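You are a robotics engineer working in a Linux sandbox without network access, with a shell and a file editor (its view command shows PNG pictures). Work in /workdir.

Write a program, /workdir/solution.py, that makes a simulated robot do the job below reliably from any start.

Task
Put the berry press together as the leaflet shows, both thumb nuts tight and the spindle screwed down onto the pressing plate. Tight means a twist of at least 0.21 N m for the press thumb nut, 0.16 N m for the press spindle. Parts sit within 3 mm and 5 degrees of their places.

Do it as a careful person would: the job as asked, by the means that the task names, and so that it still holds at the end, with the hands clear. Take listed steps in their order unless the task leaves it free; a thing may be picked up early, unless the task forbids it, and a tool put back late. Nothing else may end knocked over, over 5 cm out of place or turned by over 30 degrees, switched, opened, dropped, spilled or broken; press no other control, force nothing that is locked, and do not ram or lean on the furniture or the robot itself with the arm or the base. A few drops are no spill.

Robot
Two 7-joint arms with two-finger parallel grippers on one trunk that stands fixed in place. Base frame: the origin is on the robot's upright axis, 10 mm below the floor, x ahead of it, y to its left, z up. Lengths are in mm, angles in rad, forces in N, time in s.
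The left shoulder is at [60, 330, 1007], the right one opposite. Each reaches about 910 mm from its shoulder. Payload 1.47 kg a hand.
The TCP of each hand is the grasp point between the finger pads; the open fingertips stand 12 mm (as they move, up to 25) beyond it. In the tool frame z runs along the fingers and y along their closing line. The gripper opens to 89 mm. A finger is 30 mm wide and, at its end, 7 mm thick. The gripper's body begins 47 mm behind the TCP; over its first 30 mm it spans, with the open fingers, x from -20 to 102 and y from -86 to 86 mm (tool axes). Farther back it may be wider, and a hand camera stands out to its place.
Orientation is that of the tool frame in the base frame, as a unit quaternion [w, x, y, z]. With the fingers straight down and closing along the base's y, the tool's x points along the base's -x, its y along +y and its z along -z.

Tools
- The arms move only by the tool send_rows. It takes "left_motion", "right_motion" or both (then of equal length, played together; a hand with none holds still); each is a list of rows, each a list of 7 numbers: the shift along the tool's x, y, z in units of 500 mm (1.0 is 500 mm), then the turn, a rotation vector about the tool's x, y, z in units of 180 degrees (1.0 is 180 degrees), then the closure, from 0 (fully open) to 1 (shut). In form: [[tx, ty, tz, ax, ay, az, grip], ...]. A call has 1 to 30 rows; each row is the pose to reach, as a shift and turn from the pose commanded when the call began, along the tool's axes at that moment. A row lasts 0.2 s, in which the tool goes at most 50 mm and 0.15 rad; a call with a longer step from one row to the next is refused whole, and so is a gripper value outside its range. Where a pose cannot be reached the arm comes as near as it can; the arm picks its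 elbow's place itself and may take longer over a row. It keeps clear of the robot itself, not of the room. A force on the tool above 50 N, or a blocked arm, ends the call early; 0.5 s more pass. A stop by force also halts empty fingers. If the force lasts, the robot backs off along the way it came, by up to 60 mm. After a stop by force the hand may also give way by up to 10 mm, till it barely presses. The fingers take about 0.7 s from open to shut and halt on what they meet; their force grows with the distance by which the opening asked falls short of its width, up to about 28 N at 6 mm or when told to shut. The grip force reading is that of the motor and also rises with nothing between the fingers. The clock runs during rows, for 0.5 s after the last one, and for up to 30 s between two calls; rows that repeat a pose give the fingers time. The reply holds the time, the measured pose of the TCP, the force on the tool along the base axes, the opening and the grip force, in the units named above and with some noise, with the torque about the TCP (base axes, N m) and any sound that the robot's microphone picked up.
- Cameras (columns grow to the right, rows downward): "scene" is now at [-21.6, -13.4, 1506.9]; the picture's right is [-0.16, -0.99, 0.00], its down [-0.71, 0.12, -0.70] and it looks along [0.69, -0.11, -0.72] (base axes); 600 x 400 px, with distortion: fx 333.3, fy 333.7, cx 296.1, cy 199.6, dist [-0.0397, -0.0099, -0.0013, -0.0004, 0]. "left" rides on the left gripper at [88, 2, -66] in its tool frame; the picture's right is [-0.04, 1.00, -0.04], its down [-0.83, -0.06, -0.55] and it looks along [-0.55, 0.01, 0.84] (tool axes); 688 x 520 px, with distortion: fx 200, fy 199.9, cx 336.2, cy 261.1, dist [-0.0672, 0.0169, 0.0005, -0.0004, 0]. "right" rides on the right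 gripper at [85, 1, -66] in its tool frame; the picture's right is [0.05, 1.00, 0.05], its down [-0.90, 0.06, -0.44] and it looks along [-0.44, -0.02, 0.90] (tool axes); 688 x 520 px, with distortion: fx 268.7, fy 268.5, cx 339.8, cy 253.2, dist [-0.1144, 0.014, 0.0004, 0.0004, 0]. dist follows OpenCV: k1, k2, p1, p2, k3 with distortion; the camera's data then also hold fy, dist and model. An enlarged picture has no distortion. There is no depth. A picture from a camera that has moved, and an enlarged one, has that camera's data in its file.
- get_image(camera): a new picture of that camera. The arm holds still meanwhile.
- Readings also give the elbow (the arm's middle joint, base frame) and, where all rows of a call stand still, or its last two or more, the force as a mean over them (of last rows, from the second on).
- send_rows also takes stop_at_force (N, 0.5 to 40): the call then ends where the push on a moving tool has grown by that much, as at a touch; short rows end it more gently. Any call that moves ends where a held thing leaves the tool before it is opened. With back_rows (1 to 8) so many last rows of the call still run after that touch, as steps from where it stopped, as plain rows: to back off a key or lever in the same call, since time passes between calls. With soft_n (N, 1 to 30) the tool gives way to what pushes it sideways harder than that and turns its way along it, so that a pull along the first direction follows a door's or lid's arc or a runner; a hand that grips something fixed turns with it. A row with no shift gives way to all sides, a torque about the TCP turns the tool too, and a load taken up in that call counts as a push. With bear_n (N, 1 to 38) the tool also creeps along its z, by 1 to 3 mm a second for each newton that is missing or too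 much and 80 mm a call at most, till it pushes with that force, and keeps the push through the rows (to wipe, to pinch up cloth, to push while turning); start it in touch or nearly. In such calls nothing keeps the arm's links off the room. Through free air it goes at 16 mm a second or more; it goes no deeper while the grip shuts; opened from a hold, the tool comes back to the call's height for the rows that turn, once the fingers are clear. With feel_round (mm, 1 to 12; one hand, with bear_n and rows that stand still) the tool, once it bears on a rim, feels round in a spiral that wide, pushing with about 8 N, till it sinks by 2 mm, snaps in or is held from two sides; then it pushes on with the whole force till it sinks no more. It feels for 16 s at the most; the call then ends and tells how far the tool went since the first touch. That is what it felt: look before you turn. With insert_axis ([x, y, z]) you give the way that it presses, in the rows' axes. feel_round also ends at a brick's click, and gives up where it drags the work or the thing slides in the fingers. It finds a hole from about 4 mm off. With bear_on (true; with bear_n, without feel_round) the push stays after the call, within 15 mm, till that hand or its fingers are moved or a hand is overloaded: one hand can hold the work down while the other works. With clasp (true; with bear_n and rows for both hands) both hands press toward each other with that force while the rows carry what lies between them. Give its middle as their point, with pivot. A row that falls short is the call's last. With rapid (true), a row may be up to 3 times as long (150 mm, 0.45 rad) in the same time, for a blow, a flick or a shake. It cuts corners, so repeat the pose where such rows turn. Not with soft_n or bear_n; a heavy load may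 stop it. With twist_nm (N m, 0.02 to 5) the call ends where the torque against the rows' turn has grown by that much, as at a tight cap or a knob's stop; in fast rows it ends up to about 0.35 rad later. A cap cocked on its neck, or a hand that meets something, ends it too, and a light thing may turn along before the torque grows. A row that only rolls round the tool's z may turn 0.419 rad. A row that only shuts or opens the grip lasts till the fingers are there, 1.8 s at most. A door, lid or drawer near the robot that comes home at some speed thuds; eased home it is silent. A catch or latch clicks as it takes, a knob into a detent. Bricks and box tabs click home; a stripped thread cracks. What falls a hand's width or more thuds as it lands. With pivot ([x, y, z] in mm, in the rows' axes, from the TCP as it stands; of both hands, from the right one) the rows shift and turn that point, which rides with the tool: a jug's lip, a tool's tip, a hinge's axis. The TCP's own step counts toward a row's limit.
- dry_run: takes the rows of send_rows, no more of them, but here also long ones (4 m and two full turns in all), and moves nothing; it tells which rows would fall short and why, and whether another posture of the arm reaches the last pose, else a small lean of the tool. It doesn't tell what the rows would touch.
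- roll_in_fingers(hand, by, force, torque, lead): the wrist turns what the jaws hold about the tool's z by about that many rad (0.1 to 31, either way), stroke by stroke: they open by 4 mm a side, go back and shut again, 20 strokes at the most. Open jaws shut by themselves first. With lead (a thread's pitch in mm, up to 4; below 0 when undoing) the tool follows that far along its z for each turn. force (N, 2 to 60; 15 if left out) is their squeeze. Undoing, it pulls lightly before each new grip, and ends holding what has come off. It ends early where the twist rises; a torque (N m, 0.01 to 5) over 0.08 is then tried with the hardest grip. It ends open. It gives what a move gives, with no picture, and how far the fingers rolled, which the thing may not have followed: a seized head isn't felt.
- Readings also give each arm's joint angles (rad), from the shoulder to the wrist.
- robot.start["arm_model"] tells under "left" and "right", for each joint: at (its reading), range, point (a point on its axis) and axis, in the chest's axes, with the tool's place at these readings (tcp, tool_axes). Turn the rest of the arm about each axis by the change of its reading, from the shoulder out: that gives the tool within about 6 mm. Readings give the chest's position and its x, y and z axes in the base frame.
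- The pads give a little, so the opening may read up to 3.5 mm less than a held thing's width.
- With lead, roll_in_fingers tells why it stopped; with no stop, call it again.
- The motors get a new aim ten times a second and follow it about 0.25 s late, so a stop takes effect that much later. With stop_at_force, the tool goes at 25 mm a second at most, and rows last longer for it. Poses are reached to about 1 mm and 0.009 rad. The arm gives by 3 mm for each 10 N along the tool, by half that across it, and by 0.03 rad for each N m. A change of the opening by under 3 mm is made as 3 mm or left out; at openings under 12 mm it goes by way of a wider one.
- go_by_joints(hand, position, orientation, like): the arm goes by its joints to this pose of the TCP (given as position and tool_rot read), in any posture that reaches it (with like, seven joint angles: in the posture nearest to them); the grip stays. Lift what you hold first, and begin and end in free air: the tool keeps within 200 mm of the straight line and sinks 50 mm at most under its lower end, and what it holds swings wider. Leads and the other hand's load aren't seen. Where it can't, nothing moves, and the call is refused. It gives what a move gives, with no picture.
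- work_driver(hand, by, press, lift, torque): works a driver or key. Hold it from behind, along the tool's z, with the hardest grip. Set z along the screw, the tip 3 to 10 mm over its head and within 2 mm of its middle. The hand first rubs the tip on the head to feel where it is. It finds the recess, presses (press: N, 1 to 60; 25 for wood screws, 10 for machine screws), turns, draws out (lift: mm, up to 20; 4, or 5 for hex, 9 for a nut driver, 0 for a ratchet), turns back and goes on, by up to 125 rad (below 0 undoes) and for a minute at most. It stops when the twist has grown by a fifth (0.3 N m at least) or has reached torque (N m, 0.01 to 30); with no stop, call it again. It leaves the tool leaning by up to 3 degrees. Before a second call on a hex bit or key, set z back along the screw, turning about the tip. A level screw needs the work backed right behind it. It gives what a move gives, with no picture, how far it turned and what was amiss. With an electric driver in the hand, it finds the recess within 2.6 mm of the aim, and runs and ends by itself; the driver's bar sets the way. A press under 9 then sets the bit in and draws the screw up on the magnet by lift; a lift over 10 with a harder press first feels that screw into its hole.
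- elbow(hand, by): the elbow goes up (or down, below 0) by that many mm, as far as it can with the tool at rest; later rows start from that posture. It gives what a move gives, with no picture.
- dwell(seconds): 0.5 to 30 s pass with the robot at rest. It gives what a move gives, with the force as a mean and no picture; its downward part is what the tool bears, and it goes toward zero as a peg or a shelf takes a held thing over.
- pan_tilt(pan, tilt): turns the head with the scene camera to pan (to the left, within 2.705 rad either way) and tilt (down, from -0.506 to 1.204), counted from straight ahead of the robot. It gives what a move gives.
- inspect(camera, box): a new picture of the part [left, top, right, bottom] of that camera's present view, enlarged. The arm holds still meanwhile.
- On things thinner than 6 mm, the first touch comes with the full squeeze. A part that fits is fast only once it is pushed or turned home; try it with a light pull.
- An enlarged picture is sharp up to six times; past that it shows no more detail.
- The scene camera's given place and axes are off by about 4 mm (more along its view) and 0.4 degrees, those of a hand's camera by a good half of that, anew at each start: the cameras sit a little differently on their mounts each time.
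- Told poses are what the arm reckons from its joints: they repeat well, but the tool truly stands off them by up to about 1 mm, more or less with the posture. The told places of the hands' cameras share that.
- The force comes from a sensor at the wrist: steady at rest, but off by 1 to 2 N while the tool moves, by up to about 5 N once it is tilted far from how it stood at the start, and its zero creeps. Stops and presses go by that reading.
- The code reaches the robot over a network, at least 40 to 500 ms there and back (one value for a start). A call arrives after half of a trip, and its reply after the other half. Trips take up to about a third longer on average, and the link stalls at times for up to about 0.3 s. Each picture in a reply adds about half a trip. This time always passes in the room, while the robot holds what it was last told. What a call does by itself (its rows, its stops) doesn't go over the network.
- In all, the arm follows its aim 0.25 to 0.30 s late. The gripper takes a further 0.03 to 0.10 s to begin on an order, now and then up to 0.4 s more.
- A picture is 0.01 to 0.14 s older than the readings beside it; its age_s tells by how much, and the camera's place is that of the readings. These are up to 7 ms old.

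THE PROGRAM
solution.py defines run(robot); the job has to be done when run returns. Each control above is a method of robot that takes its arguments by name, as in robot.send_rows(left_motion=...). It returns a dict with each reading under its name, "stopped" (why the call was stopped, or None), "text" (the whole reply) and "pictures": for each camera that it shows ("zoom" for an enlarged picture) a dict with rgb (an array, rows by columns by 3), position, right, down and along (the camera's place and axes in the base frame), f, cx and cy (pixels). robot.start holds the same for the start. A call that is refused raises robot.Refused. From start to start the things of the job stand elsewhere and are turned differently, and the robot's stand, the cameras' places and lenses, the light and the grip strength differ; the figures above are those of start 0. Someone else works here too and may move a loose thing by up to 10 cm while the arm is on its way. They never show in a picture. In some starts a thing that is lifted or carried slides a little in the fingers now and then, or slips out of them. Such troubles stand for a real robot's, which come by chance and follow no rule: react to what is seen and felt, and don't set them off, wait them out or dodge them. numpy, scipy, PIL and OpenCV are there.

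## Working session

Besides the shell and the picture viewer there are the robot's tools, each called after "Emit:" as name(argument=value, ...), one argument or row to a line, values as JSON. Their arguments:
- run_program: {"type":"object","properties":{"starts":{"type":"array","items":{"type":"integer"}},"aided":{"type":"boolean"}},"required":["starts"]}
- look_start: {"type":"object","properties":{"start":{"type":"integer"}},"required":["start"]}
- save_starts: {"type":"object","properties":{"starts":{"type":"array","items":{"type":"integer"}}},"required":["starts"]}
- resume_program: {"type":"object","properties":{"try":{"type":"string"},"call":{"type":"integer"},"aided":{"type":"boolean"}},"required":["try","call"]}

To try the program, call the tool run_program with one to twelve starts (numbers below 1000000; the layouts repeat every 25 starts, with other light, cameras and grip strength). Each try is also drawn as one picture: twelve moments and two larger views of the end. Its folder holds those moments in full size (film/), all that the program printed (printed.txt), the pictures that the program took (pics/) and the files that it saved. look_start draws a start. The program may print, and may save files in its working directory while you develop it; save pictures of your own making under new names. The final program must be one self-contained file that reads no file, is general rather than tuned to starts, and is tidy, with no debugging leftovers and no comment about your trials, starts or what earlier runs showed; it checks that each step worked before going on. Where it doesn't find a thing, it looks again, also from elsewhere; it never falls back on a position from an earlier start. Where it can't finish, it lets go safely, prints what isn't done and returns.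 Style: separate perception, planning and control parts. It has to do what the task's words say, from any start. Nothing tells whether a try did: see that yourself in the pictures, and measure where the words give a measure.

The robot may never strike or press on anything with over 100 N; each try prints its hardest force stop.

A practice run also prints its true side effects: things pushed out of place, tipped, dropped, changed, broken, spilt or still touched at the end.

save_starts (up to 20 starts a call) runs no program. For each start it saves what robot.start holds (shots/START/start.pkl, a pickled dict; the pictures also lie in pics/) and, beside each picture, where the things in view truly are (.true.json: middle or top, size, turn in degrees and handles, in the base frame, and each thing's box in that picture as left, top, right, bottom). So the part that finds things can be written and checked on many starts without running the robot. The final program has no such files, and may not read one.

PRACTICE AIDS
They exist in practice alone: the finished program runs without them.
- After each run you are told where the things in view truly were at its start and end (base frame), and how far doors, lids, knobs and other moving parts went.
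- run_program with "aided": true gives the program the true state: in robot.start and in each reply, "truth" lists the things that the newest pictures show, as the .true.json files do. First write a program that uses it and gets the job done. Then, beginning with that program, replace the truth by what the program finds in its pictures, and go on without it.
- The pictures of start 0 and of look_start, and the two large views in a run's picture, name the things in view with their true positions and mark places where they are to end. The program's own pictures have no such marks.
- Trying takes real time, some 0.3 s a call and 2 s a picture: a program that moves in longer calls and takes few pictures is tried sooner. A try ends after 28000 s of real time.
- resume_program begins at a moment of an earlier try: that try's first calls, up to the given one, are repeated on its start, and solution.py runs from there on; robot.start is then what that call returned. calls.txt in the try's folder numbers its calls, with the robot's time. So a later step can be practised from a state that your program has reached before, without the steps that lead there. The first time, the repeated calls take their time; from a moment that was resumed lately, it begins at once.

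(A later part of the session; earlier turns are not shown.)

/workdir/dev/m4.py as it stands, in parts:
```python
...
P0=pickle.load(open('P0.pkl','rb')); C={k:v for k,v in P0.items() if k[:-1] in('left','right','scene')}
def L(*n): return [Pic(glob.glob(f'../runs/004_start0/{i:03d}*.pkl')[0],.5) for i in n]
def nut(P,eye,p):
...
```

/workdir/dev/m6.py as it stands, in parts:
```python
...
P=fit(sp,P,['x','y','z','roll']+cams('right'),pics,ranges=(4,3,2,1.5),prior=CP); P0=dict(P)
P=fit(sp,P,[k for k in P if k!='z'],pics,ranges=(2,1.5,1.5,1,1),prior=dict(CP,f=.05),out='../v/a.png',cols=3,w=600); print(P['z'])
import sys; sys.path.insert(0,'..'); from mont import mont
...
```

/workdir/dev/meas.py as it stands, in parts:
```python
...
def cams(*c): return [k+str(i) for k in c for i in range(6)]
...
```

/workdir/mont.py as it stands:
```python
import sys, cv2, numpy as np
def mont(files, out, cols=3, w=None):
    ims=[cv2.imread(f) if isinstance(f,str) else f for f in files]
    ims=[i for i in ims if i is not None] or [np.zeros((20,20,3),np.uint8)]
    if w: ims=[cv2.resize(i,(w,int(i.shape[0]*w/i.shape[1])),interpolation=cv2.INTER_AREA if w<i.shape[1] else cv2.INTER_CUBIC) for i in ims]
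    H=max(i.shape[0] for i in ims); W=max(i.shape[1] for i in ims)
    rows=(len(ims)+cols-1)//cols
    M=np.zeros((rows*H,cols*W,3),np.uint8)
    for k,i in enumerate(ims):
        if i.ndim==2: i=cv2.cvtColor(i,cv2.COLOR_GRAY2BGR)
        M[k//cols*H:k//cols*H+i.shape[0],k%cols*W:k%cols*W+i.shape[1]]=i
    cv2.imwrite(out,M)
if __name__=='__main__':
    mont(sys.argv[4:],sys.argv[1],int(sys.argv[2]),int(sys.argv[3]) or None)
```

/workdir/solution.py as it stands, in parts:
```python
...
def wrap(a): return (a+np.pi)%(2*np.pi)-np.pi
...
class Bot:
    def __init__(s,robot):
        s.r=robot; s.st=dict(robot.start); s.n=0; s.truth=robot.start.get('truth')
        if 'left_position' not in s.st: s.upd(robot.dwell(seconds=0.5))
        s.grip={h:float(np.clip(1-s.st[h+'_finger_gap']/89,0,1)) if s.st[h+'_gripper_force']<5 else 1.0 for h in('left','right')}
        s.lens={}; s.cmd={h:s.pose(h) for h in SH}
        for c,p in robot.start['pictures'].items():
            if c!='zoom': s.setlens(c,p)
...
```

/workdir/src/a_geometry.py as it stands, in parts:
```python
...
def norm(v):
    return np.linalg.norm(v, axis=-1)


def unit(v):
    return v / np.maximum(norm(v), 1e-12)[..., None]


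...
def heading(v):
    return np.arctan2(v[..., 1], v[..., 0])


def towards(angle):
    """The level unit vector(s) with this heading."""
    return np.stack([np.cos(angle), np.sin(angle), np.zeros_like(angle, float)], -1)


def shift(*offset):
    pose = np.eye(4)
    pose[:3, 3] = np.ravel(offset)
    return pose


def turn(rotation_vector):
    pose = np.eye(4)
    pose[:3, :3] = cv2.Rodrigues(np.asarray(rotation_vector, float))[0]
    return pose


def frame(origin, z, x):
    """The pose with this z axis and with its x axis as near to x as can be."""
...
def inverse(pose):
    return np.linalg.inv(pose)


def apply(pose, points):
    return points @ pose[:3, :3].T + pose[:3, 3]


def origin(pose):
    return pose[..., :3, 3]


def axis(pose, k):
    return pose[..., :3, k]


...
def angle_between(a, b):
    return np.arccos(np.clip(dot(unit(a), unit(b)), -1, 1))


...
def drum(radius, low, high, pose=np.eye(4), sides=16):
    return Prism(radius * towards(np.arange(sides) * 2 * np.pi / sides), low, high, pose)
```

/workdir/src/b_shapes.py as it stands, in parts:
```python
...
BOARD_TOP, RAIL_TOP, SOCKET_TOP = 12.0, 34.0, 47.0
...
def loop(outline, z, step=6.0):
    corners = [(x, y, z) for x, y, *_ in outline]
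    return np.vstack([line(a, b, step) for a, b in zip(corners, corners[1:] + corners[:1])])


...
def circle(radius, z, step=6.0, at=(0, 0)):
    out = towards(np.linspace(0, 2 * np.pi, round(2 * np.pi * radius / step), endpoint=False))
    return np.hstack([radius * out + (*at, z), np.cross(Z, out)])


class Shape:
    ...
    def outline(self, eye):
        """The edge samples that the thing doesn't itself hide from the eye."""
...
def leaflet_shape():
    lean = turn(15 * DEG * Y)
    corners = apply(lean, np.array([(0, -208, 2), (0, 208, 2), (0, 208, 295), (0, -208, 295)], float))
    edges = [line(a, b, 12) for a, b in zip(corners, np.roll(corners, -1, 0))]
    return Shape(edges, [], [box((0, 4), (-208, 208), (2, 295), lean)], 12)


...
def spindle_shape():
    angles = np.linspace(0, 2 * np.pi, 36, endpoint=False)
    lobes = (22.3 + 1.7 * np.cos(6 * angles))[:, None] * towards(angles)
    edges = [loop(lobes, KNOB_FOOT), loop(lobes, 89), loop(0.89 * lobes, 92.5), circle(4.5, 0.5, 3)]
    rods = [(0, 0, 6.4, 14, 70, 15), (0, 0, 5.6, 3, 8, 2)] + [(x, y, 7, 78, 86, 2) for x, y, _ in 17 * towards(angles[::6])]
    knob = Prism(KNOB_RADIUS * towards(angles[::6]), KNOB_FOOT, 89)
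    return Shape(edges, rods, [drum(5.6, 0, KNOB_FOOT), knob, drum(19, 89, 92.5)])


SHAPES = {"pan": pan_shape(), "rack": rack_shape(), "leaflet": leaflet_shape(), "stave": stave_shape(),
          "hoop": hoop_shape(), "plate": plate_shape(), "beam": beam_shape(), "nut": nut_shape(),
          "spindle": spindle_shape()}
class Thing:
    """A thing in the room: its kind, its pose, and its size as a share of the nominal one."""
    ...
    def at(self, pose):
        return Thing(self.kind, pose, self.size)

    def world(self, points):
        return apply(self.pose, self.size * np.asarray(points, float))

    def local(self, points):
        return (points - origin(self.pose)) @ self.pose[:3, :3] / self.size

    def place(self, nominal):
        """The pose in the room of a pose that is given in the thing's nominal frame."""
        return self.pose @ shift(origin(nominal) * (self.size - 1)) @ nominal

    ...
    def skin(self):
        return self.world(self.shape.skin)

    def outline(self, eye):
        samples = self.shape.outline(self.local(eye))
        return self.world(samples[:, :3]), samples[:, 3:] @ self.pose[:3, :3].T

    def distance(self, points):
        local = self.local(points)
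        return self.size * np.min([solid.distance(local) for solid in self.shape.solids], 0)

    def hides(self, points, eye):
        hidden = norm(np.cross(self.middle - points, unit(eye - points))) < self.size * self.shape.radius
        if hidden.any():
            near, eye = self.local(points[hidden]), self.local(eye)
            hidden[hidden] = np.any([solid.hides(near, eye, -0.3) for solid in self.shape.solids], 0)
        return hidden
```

```bash
cd /workdir && python3 - <<'EOF'
s=open('src/b_shapes.py').read()
s=s.replace('''    lean = turn(15 * DEG * Y)
    corners = apply(lean, np.array([(0, -208, 2), (0, 208, 2), (0, 208, 295), (0, -208, 295)], float))''','''    lean = turn(29 * DEG * Y)
    corners = apply(lean, np.array([(0, -213, 2), (0, 213, 2), (0, 213, 307), (0, -213, 307)], float))''').replace("(-208, 208), (2, 295)","(-213, 213), (2, 307)")
s=s.replace("(22.3 + 1.7 * np.cos","(22.45 + 1.55 * np.cos").replace("loop(0.89 * lobes, 92.5)","loop(0.87 * lobes, 92.2)").replace("drum(19, 89, 92.5)","drum(18.5, 89, 92.2)")
s+='''

class Scene:
    """What is known of the table and of the things on it."""

    def __init__(self):
        self.things = []
        self.table, self.size = 740.0, 0.96
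        self.table_edge = None

    def all(self, kind):
        return [thing for thing in self.things if thing.kind == kind]

    def one(self, kind):
        return self.all(kind)[0]

    def without(self, *things):
        return [thing for thing in self.things if thing not in things]

    def forget(self, *things):
        self.things = self.without(*things)

    def depth_on_table(self, points):
        """How far the points lie behind the table's front edge."""
        if self.table_edge is None:
            return np.full(np.shape(points)[:-1], np.inf)
        return dot(points - origin(self.table_edge), axis(self.table_edge, 0))


SHOULDER = {"left": np.array([60.0, 330, 1007]), "right": np.array([60.0, -330, 1007])}
UPPER_ARM, FOREARM, FOREARM_BEND, WRIST_OFFSET, HAND_LENGTH = 297.7, 351.2, 12.75 * DEG, 76.0, 247.0
WIDEST = 89.0


def fingertips(gap):
    """How far the fingertips stand beyond the TCP at this opening."""
    return np.sqrt(55**2 - (gap / 2 - 9) ** 2) - 30


def hand_boxes(gap):
    """The hand as boxes ((x range), (y range), (z range)) in the tool frame."""
    face, tip = gap / 2, fingertips(gap)
    finger = [((-15, 15), (face, face + 7), (tip - 40, tip)), ((-9, 9), (face, face + 14), (tip - 40, tip - 8)),
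              ((-14, 14), (face, face + 18), (-47, tip - 36)), ((-8, 8), (face, face + 32), (-60, tip - 46)),
              ((-8, 8), (face, 54 + 0.74 * face), (-88, tip - 59))]
    body = [((-23, 28), (-53, 53), (-75, -46)), ((-31, 33), (-53, 53), (-110, -75)), ((-38, 38), (-55, 55), (-185, -110)),
            ((-48, 48), (-48, 48), (-290, -185)), ((-56, -30), (-20, 20), (-132, -86))]
    camera = [((72, 109), (-15, 15), (-98, -63)), ((30, 80), (-6, 6), (-127, -88))]
    return np.array(finger + [(xs, (-ys[1], -ys[0]), zs) for xs, ys, zs in finger] + body + camera, float)
'''
open('src/b_shapes.py','w').write(s)
EOF
cat > src/c_perception.py <<'EOF'


# ======================================================================================
# Perception: the things' edges are matched to the edges in several pictures
# ======================================================================================

DIRECTION_BINS = 16


class Camera:
    """A camera's lens, its told place on its carrier, and how far that place is found to be off."""

    def __init__(self, name, picture, carrier):
        self.name, self.lens = name, picture
        self.mount = inverse(carrier) @ frame(picture["position"], picture["along"], picture["right"])
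        self.error = np.zeros(6)
        self.doubt = np.repeat([5, 0.007] if name == "scene" else [2.5, 0.004], 3)
        self.sway = 1.5 if name == "scene" else 0.5

    def box_round(self, point, radius, carrier):
        """The part of the picture that shows all within this radius of the point."""
        seen = apply(inverse(carrier @ self.mount), point)
        ray = seen[:2] / max(seen[2], 1.0)
        k1, k2 = self.lens.get("dist", (0, 0))[:2]
        bend = 1 + k1 * min(ray @ ray, 2) + k2 * min(ray @ ray, 2) ** 2
        size = np.array(self.lens["rgb"].shape[1::-1])
        half = size * np.clip(radius * self.lens["f"] / max(seen[2], 1.0) / size[1], 1 / 12, 1 / 2)
        middle = np.clip(ray * bend * self.lens["f"] + (self.lens["cx"], self.lens["cy"]), half, size - half)
        return [int(round(side)) for side in (*(middle - half), *(middle + half))]


class View:
    """An enlarged picture of a point, with the parts of the robot that may be in the way."""

    def __init__(self, camera, picture, point, robot_parts):
        self.camera = camera
        self.told = frame(picture["position"], picture["along"], picture["right"])
        self.robot_parts = [part for part in robot_parts if part.distance(origin(self.told)) > 12]
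        self.focal, self.centre = picture["f"], np.array([picture["cx"], picture["cy"]]) - 0.5
        self.pixel = max(dot(point - origin(self.told), axis(self.told, 2)), 50) / self.focal
        opponent = np.float32([[0.58, 0.58, 0.58], [1.2, -1.2, 0], [0.55, 0.55, -1.1]])
        self.image = cv2.GaussianBlur(np.sqrt(picture["rgb"] * np.float32(255)) @ opponent.T, (0, 0), 0.9)
        slopes = [cv2.Sobel(self.image, -1, *order, scale=1 / 8) for order in ((1, 0), (0, 1))]
        self.faint = max(1.5, 2.2 * float(np.median(norm(np.dstack(slopes)[::3, ::3]))))
        self.edge_maps = None

    @property
    def pose(self):
        return self.told @ shift(self.camera.error[:3]) @ turn(self.camera.error[3:])

    def project(self, points):
        seen = apply(inverse(self.pose), points)
        return seen[..., :2] * (self.focal / np.maximum(seen[..., 2:], 1)) + self.centre

    def frames(self, pixels):
        return ((pixels > 3) & (pixels < np.array(self.image.shape[1::-1]) - 4)).all(-1)

    def shows(self, points, things):
        """Which points are in the picture, and hidden neither by the robot nor by these things."""
        eye, shown = origin(self.pose), self.frames(self.project(points))
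        for part in self.robot_parts:
            shown &= ~part.hides(points, eye, 0.8)
        for thing in things:
            shown &= ~thing.hides(points, eye)
        return shown

    def colours(self, points):
        pixels = self.project(points).astype(np.float32).reshape(-1, points.shape[-2], 2)
        return cv2.remap(self.image, pixels, None, cv2.INTER_LINEAR, borderMode=cv2.BORDER_REPLICATE).reshape(points.shape)

    def find_edges(self):
        """One map for each direction: how clear an edge of that direction runs close to each pixel."""
        dx, dy = [cv2.Sobel(self.image, -1, *order, scale=1 / 8) for order in ((1, 0), (0, 1))]
        cosine, sine = [cv2.GaussianBlur(part, (0, 0), 0.8) for part in (dot(dy, dy) - dot(dx, dx), -2 * dot(dx, dy))]
        power, twice = cv2.cartToPolar(cosine, sine)
        crest = power / (cv2.dilate(power, np.ones((3, 3))) + 1e-6)
        clear = 255 * np.minimum(1.3 * crest, 1) * power / (power + self.faint**2)
        reach = int(np.clip(round(1.3 / self.pixel), 1, 5))
        disc = cv2.getStructuringElement(cv2.MORPH_ELLIPSE, (2 * reach + 1,) * 2)
        twice, steps = (twice * (255.9 / 2 / np.pi)).astype(np.uint8), np.arange(256) * 2 * np.pi / 256
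        maps = []
        for k in range(DIRECTION_BINS):
            tuning = np.exp(-(wrap(steps - 2 * np.pi * k / DIRECTION_BINS) / (36 * DEG)) ** 4).astype(np.float32)
            maps.append(cv2.GaussianBlur(cv2.dilate((clear * tuning[twice]).astype(np.uint8), disc), (0, 0), 0.6 * reach))
        maps = np.array(maps, np.int16)
        return np.pad((maps - maps.sum(0, np.int16) // (2 * DIRECTION_BINS))[:, 3:-3, 3:-3], ((0, 0), (3, 3), (3, 3)))

    def support(self, points, directions):
        """How clearly (0 to 1) the picture has an edge near each point and along its direction."""
        if self.edge_maps is None:
            self.edge_maps = self.find_edges()
        to_camera = inverse(self.pose).astype(np.float32)
        seen, along = apply(to_camera, np.float32(points)), np.float32(directions) @ to_camera[:3, :3].T
        depth = np.maximum(seen[..., 2], 1)
        u, v = seen[..., 0] / depth, seen[..., 1] / depth
        slope = np.arctan2(along[..., 1] - v * along[..., 2], along[..., 0] - u * along[..., 2])
        bins = np.rint(slope * (DIRECTION_BINS / np.pi)).astype(int) % DIRECTION_BINS
        columns = np.clip(u * self.focal + self.centre[0] + 0.5, 0, self.image.shape[1] - 1).astype(int)
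        rows = np.clip(v * self.focal + self.centre[1] + 0.5, 0, self.image.shape[0] - 1).astype(int)
        return self.edge_maps[bins, rows, columns] / np.float32(255)

    def nearest_edges(self, points, directions, reach):
        """For each edge sample: the way across it, how far that way the picture has it, and how clearly."""
        across = unit(np.cross(directions, points - origin(self.pose)))
        step = self.pixel / 2
        offsets = step * np.arange(-round(reach / step) - 3, round(reach / step) + 4)
        lines = points[:, None] + across[:, None] * offsets[:, None]
        profile = np.mean([self.colours(lines + k * self.pixel * directions[:, None]) for k in (-2, 0, 2)], 0)
        slope, offsets = norm(profile[:, 4:] - profile[:, :-4]) / 2, offsets[3:-3]
        peaks = slope[:, 1:-1] * (slope[:, 1:-1] >= slope[:, 2:]) * (slope[:, 1:-1] > slope[:, :-2])
        clear = peaks**2 / (peaks**2 + self.faint**2)
        best = np.argmax(clear * peaks**0.3 * np.exp(-((offsets / reach) ** 2)), 1)
        return across, offsets[best], clear[np.arange(len(best)), best]


class Play:
    """How far a thing may be from where it is thought to be: shifts, turns (degrees) and growth."""

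    def __init__(self, shifts, turns, growth=0.0, axes=np.eye(4)):
        self.spread = np.r_[np.broadcast_to(shifts, 3), np.broadcast_to(turns, 3) * DEG, growth] + 1e-6
        self.axes = axes[:3, :3]


def fit(views, plays, others, reaches=(4, 2.5, 1.5, 1.2), calibrate=False):
    """Moves the things (the keys of plays) onto their edges in the views, and notes how well each matches.

    Each view may be off a little as a whole; with calibrate, the cameras' errors are found too.
    """
    things = list(plays)
    cameras = list(dict.fromkeys(view.camera for view in views)) if calibrate else []
    spreads = {**{thing: plays[thing].spread for thing in things}, **{camera: camera.doubt for camera in cameras},
               **{view: np.full(3, view.camera.sway) for view in views}}
    ends = np.cumsum([len(spread) for spread in spreads.values()])
    block = {key: slice(end - len(spread), end) for (key, spread), end in zip(spreads.items(), ends)}
    spread, state = np.concatenate(list(spreads.values())), np.zeros(ends[-1])
    for camera in cameras:
        state[block[camera]] = camera.error
    samples = {}
    for stage, reach in enumerate(reaches):
        rows, found = [], []
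        for view, (number, thing) in itertools.product(views, enumerate(things)):
            eye, camera_axes = origin(view.pose), view.pose[:3, :3]
            if stage in (0, len(reaches) - 2):
                points, directions = thing.outline(eye)
                shown = view.shows(points, [other for other in things + others if other is not thing])
                samples[view, thing] = thing.local(points[shown]), directions[shown] @ thing.pose[:3, :3]
            points, directions = samples[view, thing]
            if not len(points):
                continue
            points, directions, wide = thing.world(points), directions @ thing.pose[:3, :3].T, max(reach, 2.2 * view.pixel)
            across, offsets, clear = view.nearest_edges(points + state[block[view]], directions, wide)
            arms, axes, row = points - thing.middle, plays[thing].axes, np.zeros((len(points), len(state)))
            row[:, block[thing]] = np.column_stack([across @ axes, np.cross(arms, across) @ axes, dot(arms, across)])
            row[:, block[view]] = across
            if calibrate:
                row[:, block[view.camera]] = -np.hstack([across @ camera_axes, np.cross(points - eye, across) @ camera_axes])
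            rows.append(row)
            found.append(np.column_stack([offsets, clear, np.full((len(row), 2), (wide / 2, number))]))
        if not rows:
            break
        rows, (offsets, clear, scatter, owner) = np.vstack(rows) * spread, np.vstack(found).T
        misses = offsets
        for slack in (3, 2, 1.5, 1, 1, 1):
            weighted = rows.T * clear / (1 + (misses / scatter / slack) ** 2) ** 2 / (2 * scatter) ** 2
            step = np.linalg.solve(weighted @ rows + np.eye(len(state)), weighted @ offsets - state / spread)
            misses = offsets - rows @ step
        step *= spread
        state += step
        for camera in cameras:
            camera.error = state[block[camera]].copy()
        for number, thing in enumerate(things):
            move, axes, middle = step[block[thing]], plays[thing].axes, thing.middle
            thing.pose, thing.size = turn(axes @ move[3:6]) @ thing.pose, thing.size * (1 + move[6])
            thing.pose = shift(middle + axes @ move[:3] - thing.middle) @ thing.pose
            hits = (clear * np.exp(-((misses / scatter / 1.3) ** 2)))[owner == number]
            thing.match = hits.sum() / (len(hits) + 10)


def sweep(views, guesses, radius, count, cell=2.0):
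    """Slides each guess over a level square round its place; gives the places best borne out by edges."""
    span, border = round(radius / cell), int(1.2 * max(guess.size * guess.shape.radius for guess in guesses) / cell) + 2
    centre = guesses[0].middle * (1, 1, 0)
    steps = cell * np.arange(-span - border, span + border + 1)
    grid = np.float32(centre + np.stack(np.meshgrid(steps, steps, 0, indexing="ij"), -1)[:, :, 0])
    compass = np.array([direction * np.cos(rise) + Z * np.sin(rise) for rise, number in ((0, 32), (0.35, 24), (0.9, 10))
                        for direction in towards(np.arange(number) * 2 * np.pi / number)][16:] + [Z])
    eye = np.mean([origin(view.pose) for view in views if view.camera.name != "scene"] or [origin(views[0].pose)], 0)
    layers, peaks = {}, []
    for guess in guesses:
        points, directions = [part[:: len(part) // 160 + 1] for part in guess.outline(eye)]
        cells = np.rint((points - centre) / (cell, cell, 1.5 * cell)).astype(int) + (border, border, 0)
        total = np.zeros((2 * span + 1,) * 2, np.float32)
        for (i, j, level), way in zip(cells, abs(directions @ compass.T).argmax(1)):
            if (level, way) not in layers:
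                layer = np.mean([view.support(grid + 1.5 * cell * level * Z, compass[way]) for view in views], 0)
                layers[level, way] = (120 * layer).astype(np.int8)
            total += layers[level, way][i : i + 2 * span + 1, j : j + 2 * span + 1]
        tops = np.argwhere(total >= cv2.dilate(total, np.ones((5, 5))))
        for i, j in tops[np.argsort(-total[tuple(tops.T)])[:count]]:
            peaks.append((total[i, j] / len(points), guess, (i - span, j - span, 0)))
    peaks.sort(key=lambda peak: -peak[0])
    return distinct((guess.at(shift(cell * np.array(cells)) @ guess.pose) for _, guess, cells in peaks), count)


def distinct(things, count):
    """The first so many of the things that aren't nearly the same as an earlier one."""
    kept = []
    for thing in things:
        if all(norm(thing.middle - other.middle) > 5 or abs(thing.pose - other.pose)[:3, :3].max() > 0.3 for other in kept):
            kept.append(thing)
        if len(kept) == count:
            break
    return kept


def attitudes(kind):
    """The ways that a thing may lie about: (height of its middle, rotation, headings to try)."""
    def headings(span, step):
        return np.arange(-span / 2, span / 2, step) * DEG

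    upright, middle = np.eye(4), SHAPES[kind].middle[2]
    if kind in ("pan", "rack", "leaflet"):
        return [(middle, upright, headings(100, {"pan": 3, "rack": 1.5, "leaflet": 1}[kind]))]
    if kind == "stave":
        return [(middle + floor, upright, headings(180, 7.5)) for floor in (0, BOARD_TOP)]
    if kind == "beam":
        lies = [(0, 0), (12, 0), (24, 0), (19, 3.5), (19, -3.5)]
        return [(middle + floor, turn(slope * DEG * X), headings(180, 2)) for floor, slope in lies]
    if kind == "spindle":
        lies = [(15, 76), (23, 66.5), (19, 86), (27, 76)]
        return [(height, turn(tilt * DEG * Y) @ turn(15 * DEG * Z), headings(360, 5)) for height, tilt in lies] + [
            (middle + BOARD_TOP, upright, headings(60, 15))]
    lies = [(middle + floor, upright, [0.0]) for floor in (0, 6, BOARD_TOP)]
    if kind == "nut":
        lies += [(middle + RAIL_TOP, upright, [0.0]), (14, turn(25 * DEG * Y), headings(360, 45))]
    return lies


def search(views, scene, kind, centre, radius, count=1):
    """The things of this kind that the views show round the centre, the best matches first."""
    guesses = []
    for height, rotation, headings in attitudes(kind):
        for angle in headings:
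            pose = shift(*centre[:2], scene.table + scene.size * height) @ turn(angle * Z) @ rotation
            guesses.append(Thing(kind, pose @ shift(-scene.size * SHAPES[kind].middle), scene.size))
    cell = max(2.0, 1.5 * min(view.pixel for view in views))
    return best_fits(views, scene, sweep(views, guesses, radius, 8 + 4 * count, cell), count)


def best_fits(views, scene, guesses, count):
    """Fits the guesses, and gives the best that are on the table and in nothing else's place."""
    others = [thing for thing in scene.things if thing.kind != "leaflet"]
    guesses = [guess for guess in guesses if scene.depth_on_table(guess.middle) > 0 and overlap(guess, others) < 8]
    if guesses and guesses[0].kind == "spindle":
        guesses = [guess.at(guess.pose @ turn(roll * DEG * Z)) for guess in guesses[:6] for roll in (0, 20, 40)]
    play = Play(4, 6) if len(views) > 1 else Play((6, 6, 0), (0, 0, 4))
    for guess in guesses:
        fit(views, {guess: play}, others)
    kept = []
    for guess in sorted(guesses, key=lambda thing: -thing.match):
        if len(kept) < count and overlap(guess, others + kept) < 3 and guess.skin[:, 2].min() > scene.table - 5:
            kept.append(guess)
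    for thing in kept:
        fit(views, {thing: play}, others + [other for other in kept if other is not thing], (2.5, 1.5, 1.2, 1.2))
    return sorted(kept, key=lambda thing: -thing.match)


def overlap(thing, others):
    """How deep the thing and any of the others reach into each other."""
    depth = 0.0
    for other in others:
        if norm(thing.middle - other.middle) < thing.shape.radius + other.shape.radius:
            near = other.skin[norm(other.skin - thing.middle) < thing.shape.radius]
            inside = np.r_[other.distance(np.vstack([thing.skin, thing.middle])), thing.distance(near)]
            depth = max(depth, -inside.min())
    return depth


def find_table_edge(views, scene):
    """The table's front edge as a pose whose x points onto the table: the first long edge before the rack."""
    rack = scene.one("rack")
    start = rack.world((-25, -96.5, 0))
    angles, gaps = heading(axis(rack.pose, 0)) + np.arange(-16, 16, 0.25) * DEG, np.arange(4.0, 130)
    ahead, along = towards(angles)[:, None, None], towards(angles + np.pi / 2)[:, None, None]
    points = start - gaps[:, None, None] * ahead - np.arange(10.0, 330, 5)[:, None] * along
    borne = np.mean([view.support(points, along).mean(-1) for view in views], 0)
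    best = borne.max(0)
    first = np.argmax(best > 0.8 * best.max())
    first += np.argmax(best[first : first + 6])
    angle = angles[borne[:, first].argmax()]
    return shift(start - gaps[first] * towards(angle)) @ turn(angle * Z), best[first]
EOF
cat > build.sh <<'EOF'
#!/bin/sh
# build.sh [dev]  : dev adds the recorder
cd /workdir; cat src/*.py > core.py
if [ "$1" = dev ]; then cat core.py dev/recorder.py $2 > solution.py; else cp core.py solution.py; fi
python3 -c "import ast;ast.parse(open('solution.py').read())"; wc -l solution.py
EOF
chmod +x build.sh; cat src/*.py > core.py; cat > dev/tools.py <<'EOF'
import sys,pickle,glob,time; sys.path.insert(0,'/workdir')
from core import *
from mont import mont
np.set_printoptions(precision=1,suppress=True,linewidth=200)
def rgb(v):
    o=np.float32([[0.58, 0.58, 0.58], [1.2, -1.2, 0], [0.55, 0.55, -1.1]])
    return v.rgb if hasattr(v,'rgb') else np.clip((v.image@np.linalg.inv(o).T)**2/255,0,255).astype(np.uint8)
def draw(v,things,others=(),k=1.5):
    im=cv2.resize(rgb(v)[...,::-1],None,fx=k,fy=k,interpolation=cv2.INTER_CUBIC)
    for t in things:
        p,_=t.outline(origin(v.pose)); p=p[v.shows(p,[o for o in list(things)+list(others) if o is not t])]
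        for u in v.project(p): cv2.circle(im,tuple(int(round(x)) for x in ((u+.5)*k-.5)*16),20,(0,255,0),-1,cv2.LINE_AA,4)
    return im
def desc(t): return f"{t.kind} {t.middle} yaw {np.degrees(heading(axis(t.pose,0))):.1f} tilt {np.degrees(angle_between(axis(t.pose,2),Z)):.1f} m {t.match:.2f}"
EOF
cat > dev/p1.py <<'EOF'
from tools import *
P0=pickle.load(open('P0.pkl','rb')); cams={}
def V(run,n,pt):
    d=pickle.load(open(glob.glob(f'../runs/{run}/{n:03d}*.pkl')[0],'rb')); c=d['cam']
    if c not in cams: cams[c]=Camera(c,d['pic'],np.eye(4)); cams[c].error=np.array([P0[c+str(i)] for i in range(6)])*np.repeat([1,.001],3)
    return View(cams[c],d['pic'],np.array(pt,float),[])
sc=Scene(); sc.table=749.5; sc.size=.991
def go(views,kind,c,r,n=1):
    t=time.time(); f=search(views,sc,kind,np.array(c,float),r,n+1); print(kind,round(time.time()-t,1),'s')
    for x in f: print('  ',desc(x))
    sc.things+=f[:n]
c=[660,200,770]; v=[V('004_start0',n,c) for n in(23,24,25)]; print([(x.pixel,x.faint) for x in v])
go(v,'rack',c,60); go(v,'stave',c,160,8); go(v,'nut',c,180,2); go(v,'spindle',c,180)
ims=[draw(x,sc.things) for x in v[:2]]
c=[660,-420,770]; v=[V('004_start0',n,c) for n in(13,14)]
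go(v,'hoop',c,160); go(v,'beam',c,160); go(v,'plate',c,160)
mont(ims,'../v/a.png',2,900)
EOF
cd dev && python3 p1.py
```

```text
[(np.float64(0.6150451218946326), 4.2348829269409185), (np.float64(0.6071884669867171), 5.153271245956422), (np.float64(0.5433007017980358), 4.899137210845947)]
rack 1.0 s
   rack [688.6 171.3 772.7] yaw -1.3 tilt 0.2 m 0.54
stave 1.0 s
   stave [635.6 186.7 812.1] yaw -91.2 tilt 1.2 m 0.72
   stave [678.5 185.  810.3] yaw -92.0 tilt 0.8 m 0.71
   stave [590.8 187.9 811.5] yaw -91.6 tilt 0.7 m 0.69
   stave [587.3 103.4 810.5] yaw -91.6 tilt 0.8 m 0.69
   stave [631.7 102.2 810.3] yaw -90.6 tilt 1.0 m 0.66
   stave [722.4 184.2 810. ] yaw -91.5 tilt 2.6 m 0.65
   stave [721.  100.8 809.8] yaw -90.3 tilt 2.2 m 0.65
   stave [678.2 141.2 810.7] yaw -93.0 tilt 0.3 m 0.43
   stave [661.3 142.4 809.9] yaw 75.9 tilt 2.8 m 0.39
nut 1.2 s
   nut [597.9 336.5 756.4] yaw 0.0 tilt 0.3 m 0.73
   nut [591.3 276.  767.7] yaw 0.0 tilt 1.0 m 0.70
spindle 6.0 s
hoop 0.4 s
   hoop [ 714.6 -502.8  772.6] yaw -0.0 tilt 0.2 m 0.92
   hoop [ 714.6 -502.8  772.6] yaw -0.0 tilt 0.2 m 0.92
beam 1.8 s
   beam [ 598.6 -408.9  785.8] yaw -19.3 tilt 0.3 m 0.92
   beam [ 593.  -407.4  758.1] yaw -19.0 tilt 4.2 m 0.52
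plate 0.6 s
   plate [ 758.7 -319.6  811.2] yaw -0.0 tilt 0.5 m 0.74
   plate [ 711.8 -504.3  813.4] yaw -0.0 tilt 2.0 m 0.36
```

View /workdir/v/a.png

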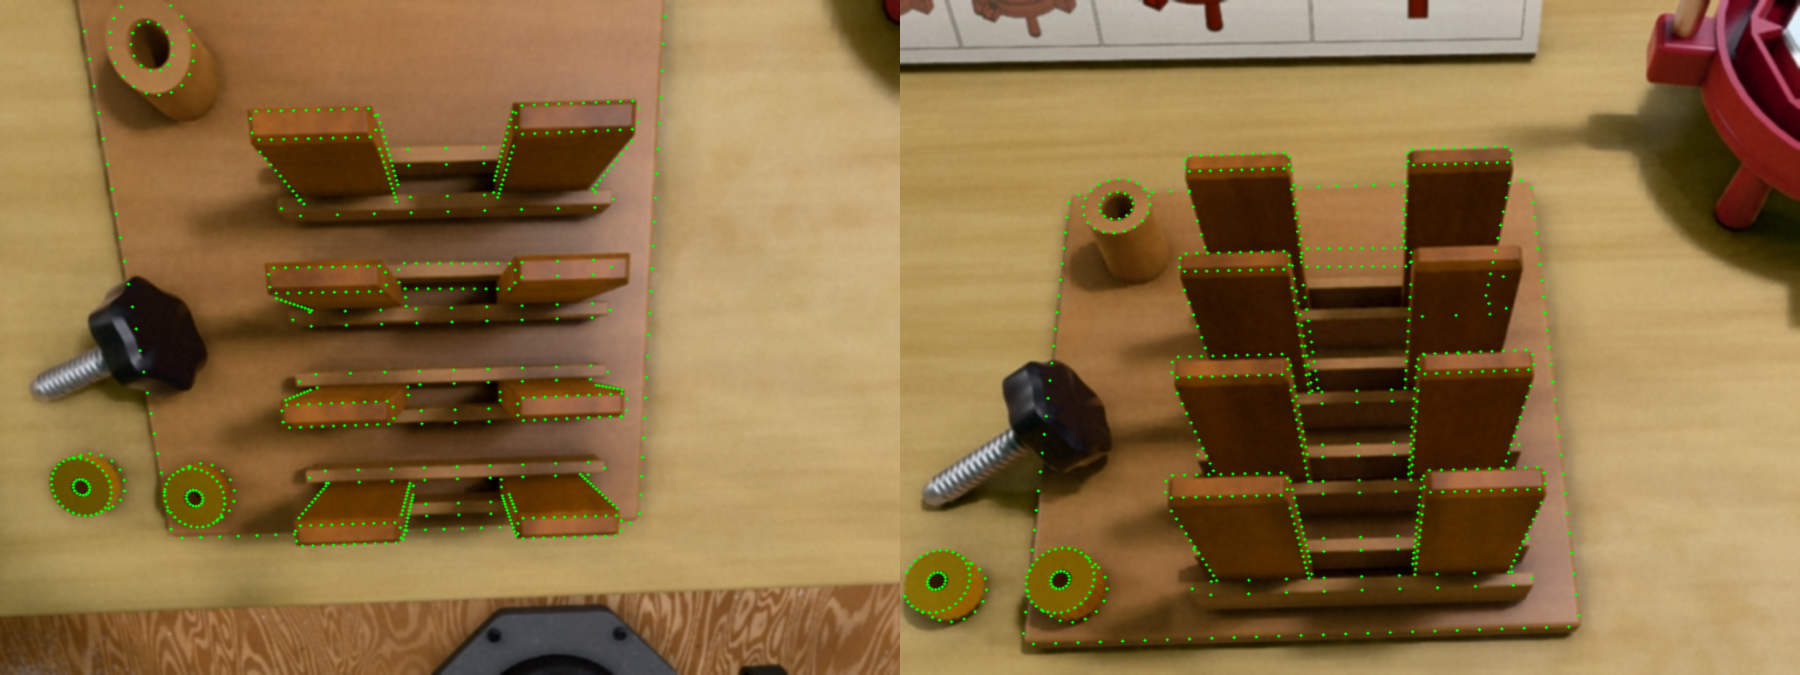

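```bash
cd /workdir && cat build.sh && ls -la . src dev runs
```

```text
#!/bin/sh
# build.sh [dev]  : dev adds the recorder
cd /workdir; cat src/*.py > core.py
if [ "$1" = dev ]; then cat core.py dev/recorder.py $2 > solution.py; else cp core.py solution.py; fi
python3 -c "import ast;ast.parse(open('solution.py').read())"; wc -l solution.py
.:
total 92
drwxr-xr-x  9 agent agent  4096 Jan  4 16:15 .
drwxr-xr-x 22 root  root   4096 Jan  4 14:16 ..
-rwxr-xr-x  1 agent agent   271 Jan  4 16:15 build.sh
-rw-r--r--  1 agent agent 32177 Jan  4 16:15 core.py
drwxr-xr-x  2 agent agent  4096 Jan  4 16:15 dev
-rw-r--r--  1 agent agent   783 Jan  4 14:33 mont.py
drwxr-xr-x  2 agent agent  4096 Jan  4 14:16 pics
drwxr-xr-x 18 agent agent  4096 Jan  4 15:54 runs
drwxr-xr-x 14 agent agent  4096 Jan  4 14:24 shots
-rw-r--r--  1 agent agent  7888 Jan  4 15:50 solution.py
drwxr-xr-x  2 agent agent  4096 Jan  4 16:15 src
drwxr-xr-x  3 agent agent  4096 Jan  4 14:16 start0
drwxr-xr-x  2 agent agent  4096 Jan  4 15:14 v

dev:
total 104
drwxr-xr-x 2 agent agent 4096 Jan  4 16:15 .
drwxr-xr-x 9 agent agent 4096 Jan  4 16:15 ..
-rw-r--r-- 1 agent agent 1102 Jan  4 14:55 P0.pkl
-rw-r--r-- 1 agent agent 1909 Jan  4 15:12 armtest.py
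-rw-r--r-- 1 agent agent 5488 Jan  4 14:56 base0.py
-rw-r--r-- 1 agent agent 1638 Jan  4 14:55 m1.py
-rw-r--r-- 1 agent agent  838 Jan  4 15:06 m2.py
-rw-r--r-- 1 agent agent 1549 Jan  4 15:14 m3.py
-rw-r--r-- 1 agent agent 2627 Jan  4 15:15 m4.py
-rw-r--r-- 1 agent agent 2287 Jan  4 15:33 m5.py
-rw-r--r-- 1 agent agent 2037 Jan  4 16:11 m6.py
-rw-r--r-- 1 agent agent 5162 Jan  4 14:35 meas.py
-rw-r--r-- 1 agent agent  966 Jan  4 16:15 p1.py
-rw-r--r-- 1 agent agent 1474 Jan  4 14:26 t1.py
-rw-r--r-- 1 agent agent 1344 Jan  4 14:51 t2.py
-rw-r--r-- 1 agent agent  969 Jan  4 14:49 t3.py
-rw-r--r-- 1 agent agent 2414 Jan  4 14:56 t4.py
-rw-r--r-- 1 agent agent  930 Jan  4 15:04 t5.py
-rw-r--r-- 1 agent agent 3093 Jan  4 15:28 t6.py
-rw-r--r-- 1 agent agent 2892 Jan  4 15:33 t7.py
-rw-r--r-- 1 agent agent 5150 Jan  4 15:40 t8.py
-rw-r--r-- 1 agent agent 2400 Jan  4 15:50 t9.py
-rw-r--r-- 1 agent agent  901 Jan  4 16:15 tools.py

runs:
total 72
drwxr-xr-x 18 agent agent 4096 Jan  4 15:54 .
drwxr-xr-x  9 agent agent 4096 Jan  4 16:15 ..
drwxr-xr-x  4 agent agent 4096 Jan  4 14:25 002_start0
drwxr-xr-x  4 agent agent 4096 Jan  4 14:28 003_start0
drwxr-xr-x  4 agent agent 4096 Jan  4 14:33 004_start0
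drwxr-xr-x  4 agent agent 4096 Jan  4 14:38 005_start0
drwxr-xr-x  4 agent agent 4096 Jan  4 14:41 006_start0
drwxr-xr-x  4 agent agent 4096 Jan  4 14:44 007_start0
drwxr-xr-x  4 agent agent 4096 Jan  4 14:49 008_start0
drwxr-xr-x  4 agent agent 4096 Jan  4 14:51 009_start0
drwxr-xr-x  4 agent agent 4096 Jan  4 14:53 010_start0
drwxr-xr-x  4 agent agent 4096 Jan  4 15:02 011_start0
drwxr-xr-x  4 agent agent 4096 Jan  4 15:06 012_start0
drwxr-xr-x  4 agent agent 4096 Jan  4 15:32 013_start0
drwxr-xr-x  4 agent agent 4096 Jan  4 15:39 014_start0
drwxr-xr-x  4 agent agent 4096 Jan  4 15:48 015_start2
drwxr-xr-x  4 agent agent 4096 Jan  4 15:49 015_start9
drwxr-xr-x  4 agent agent 4096 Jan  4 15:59 016_start9

src:
total 48
drwxr-xr-x 2 agent agent  4096 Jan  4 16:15 .
drwxr-xr-x 9 agent agent  4096 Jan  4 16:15 ..
-rw-r--r-- 1 agent agent  4465 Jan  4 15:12 a_geometry.py
-rw-r--r-- 1 agent agent 10896 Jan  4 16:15 b_shapes.py
-rw-r--r-- 1 agent agent 16816 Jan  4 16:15 c_perception.py
```

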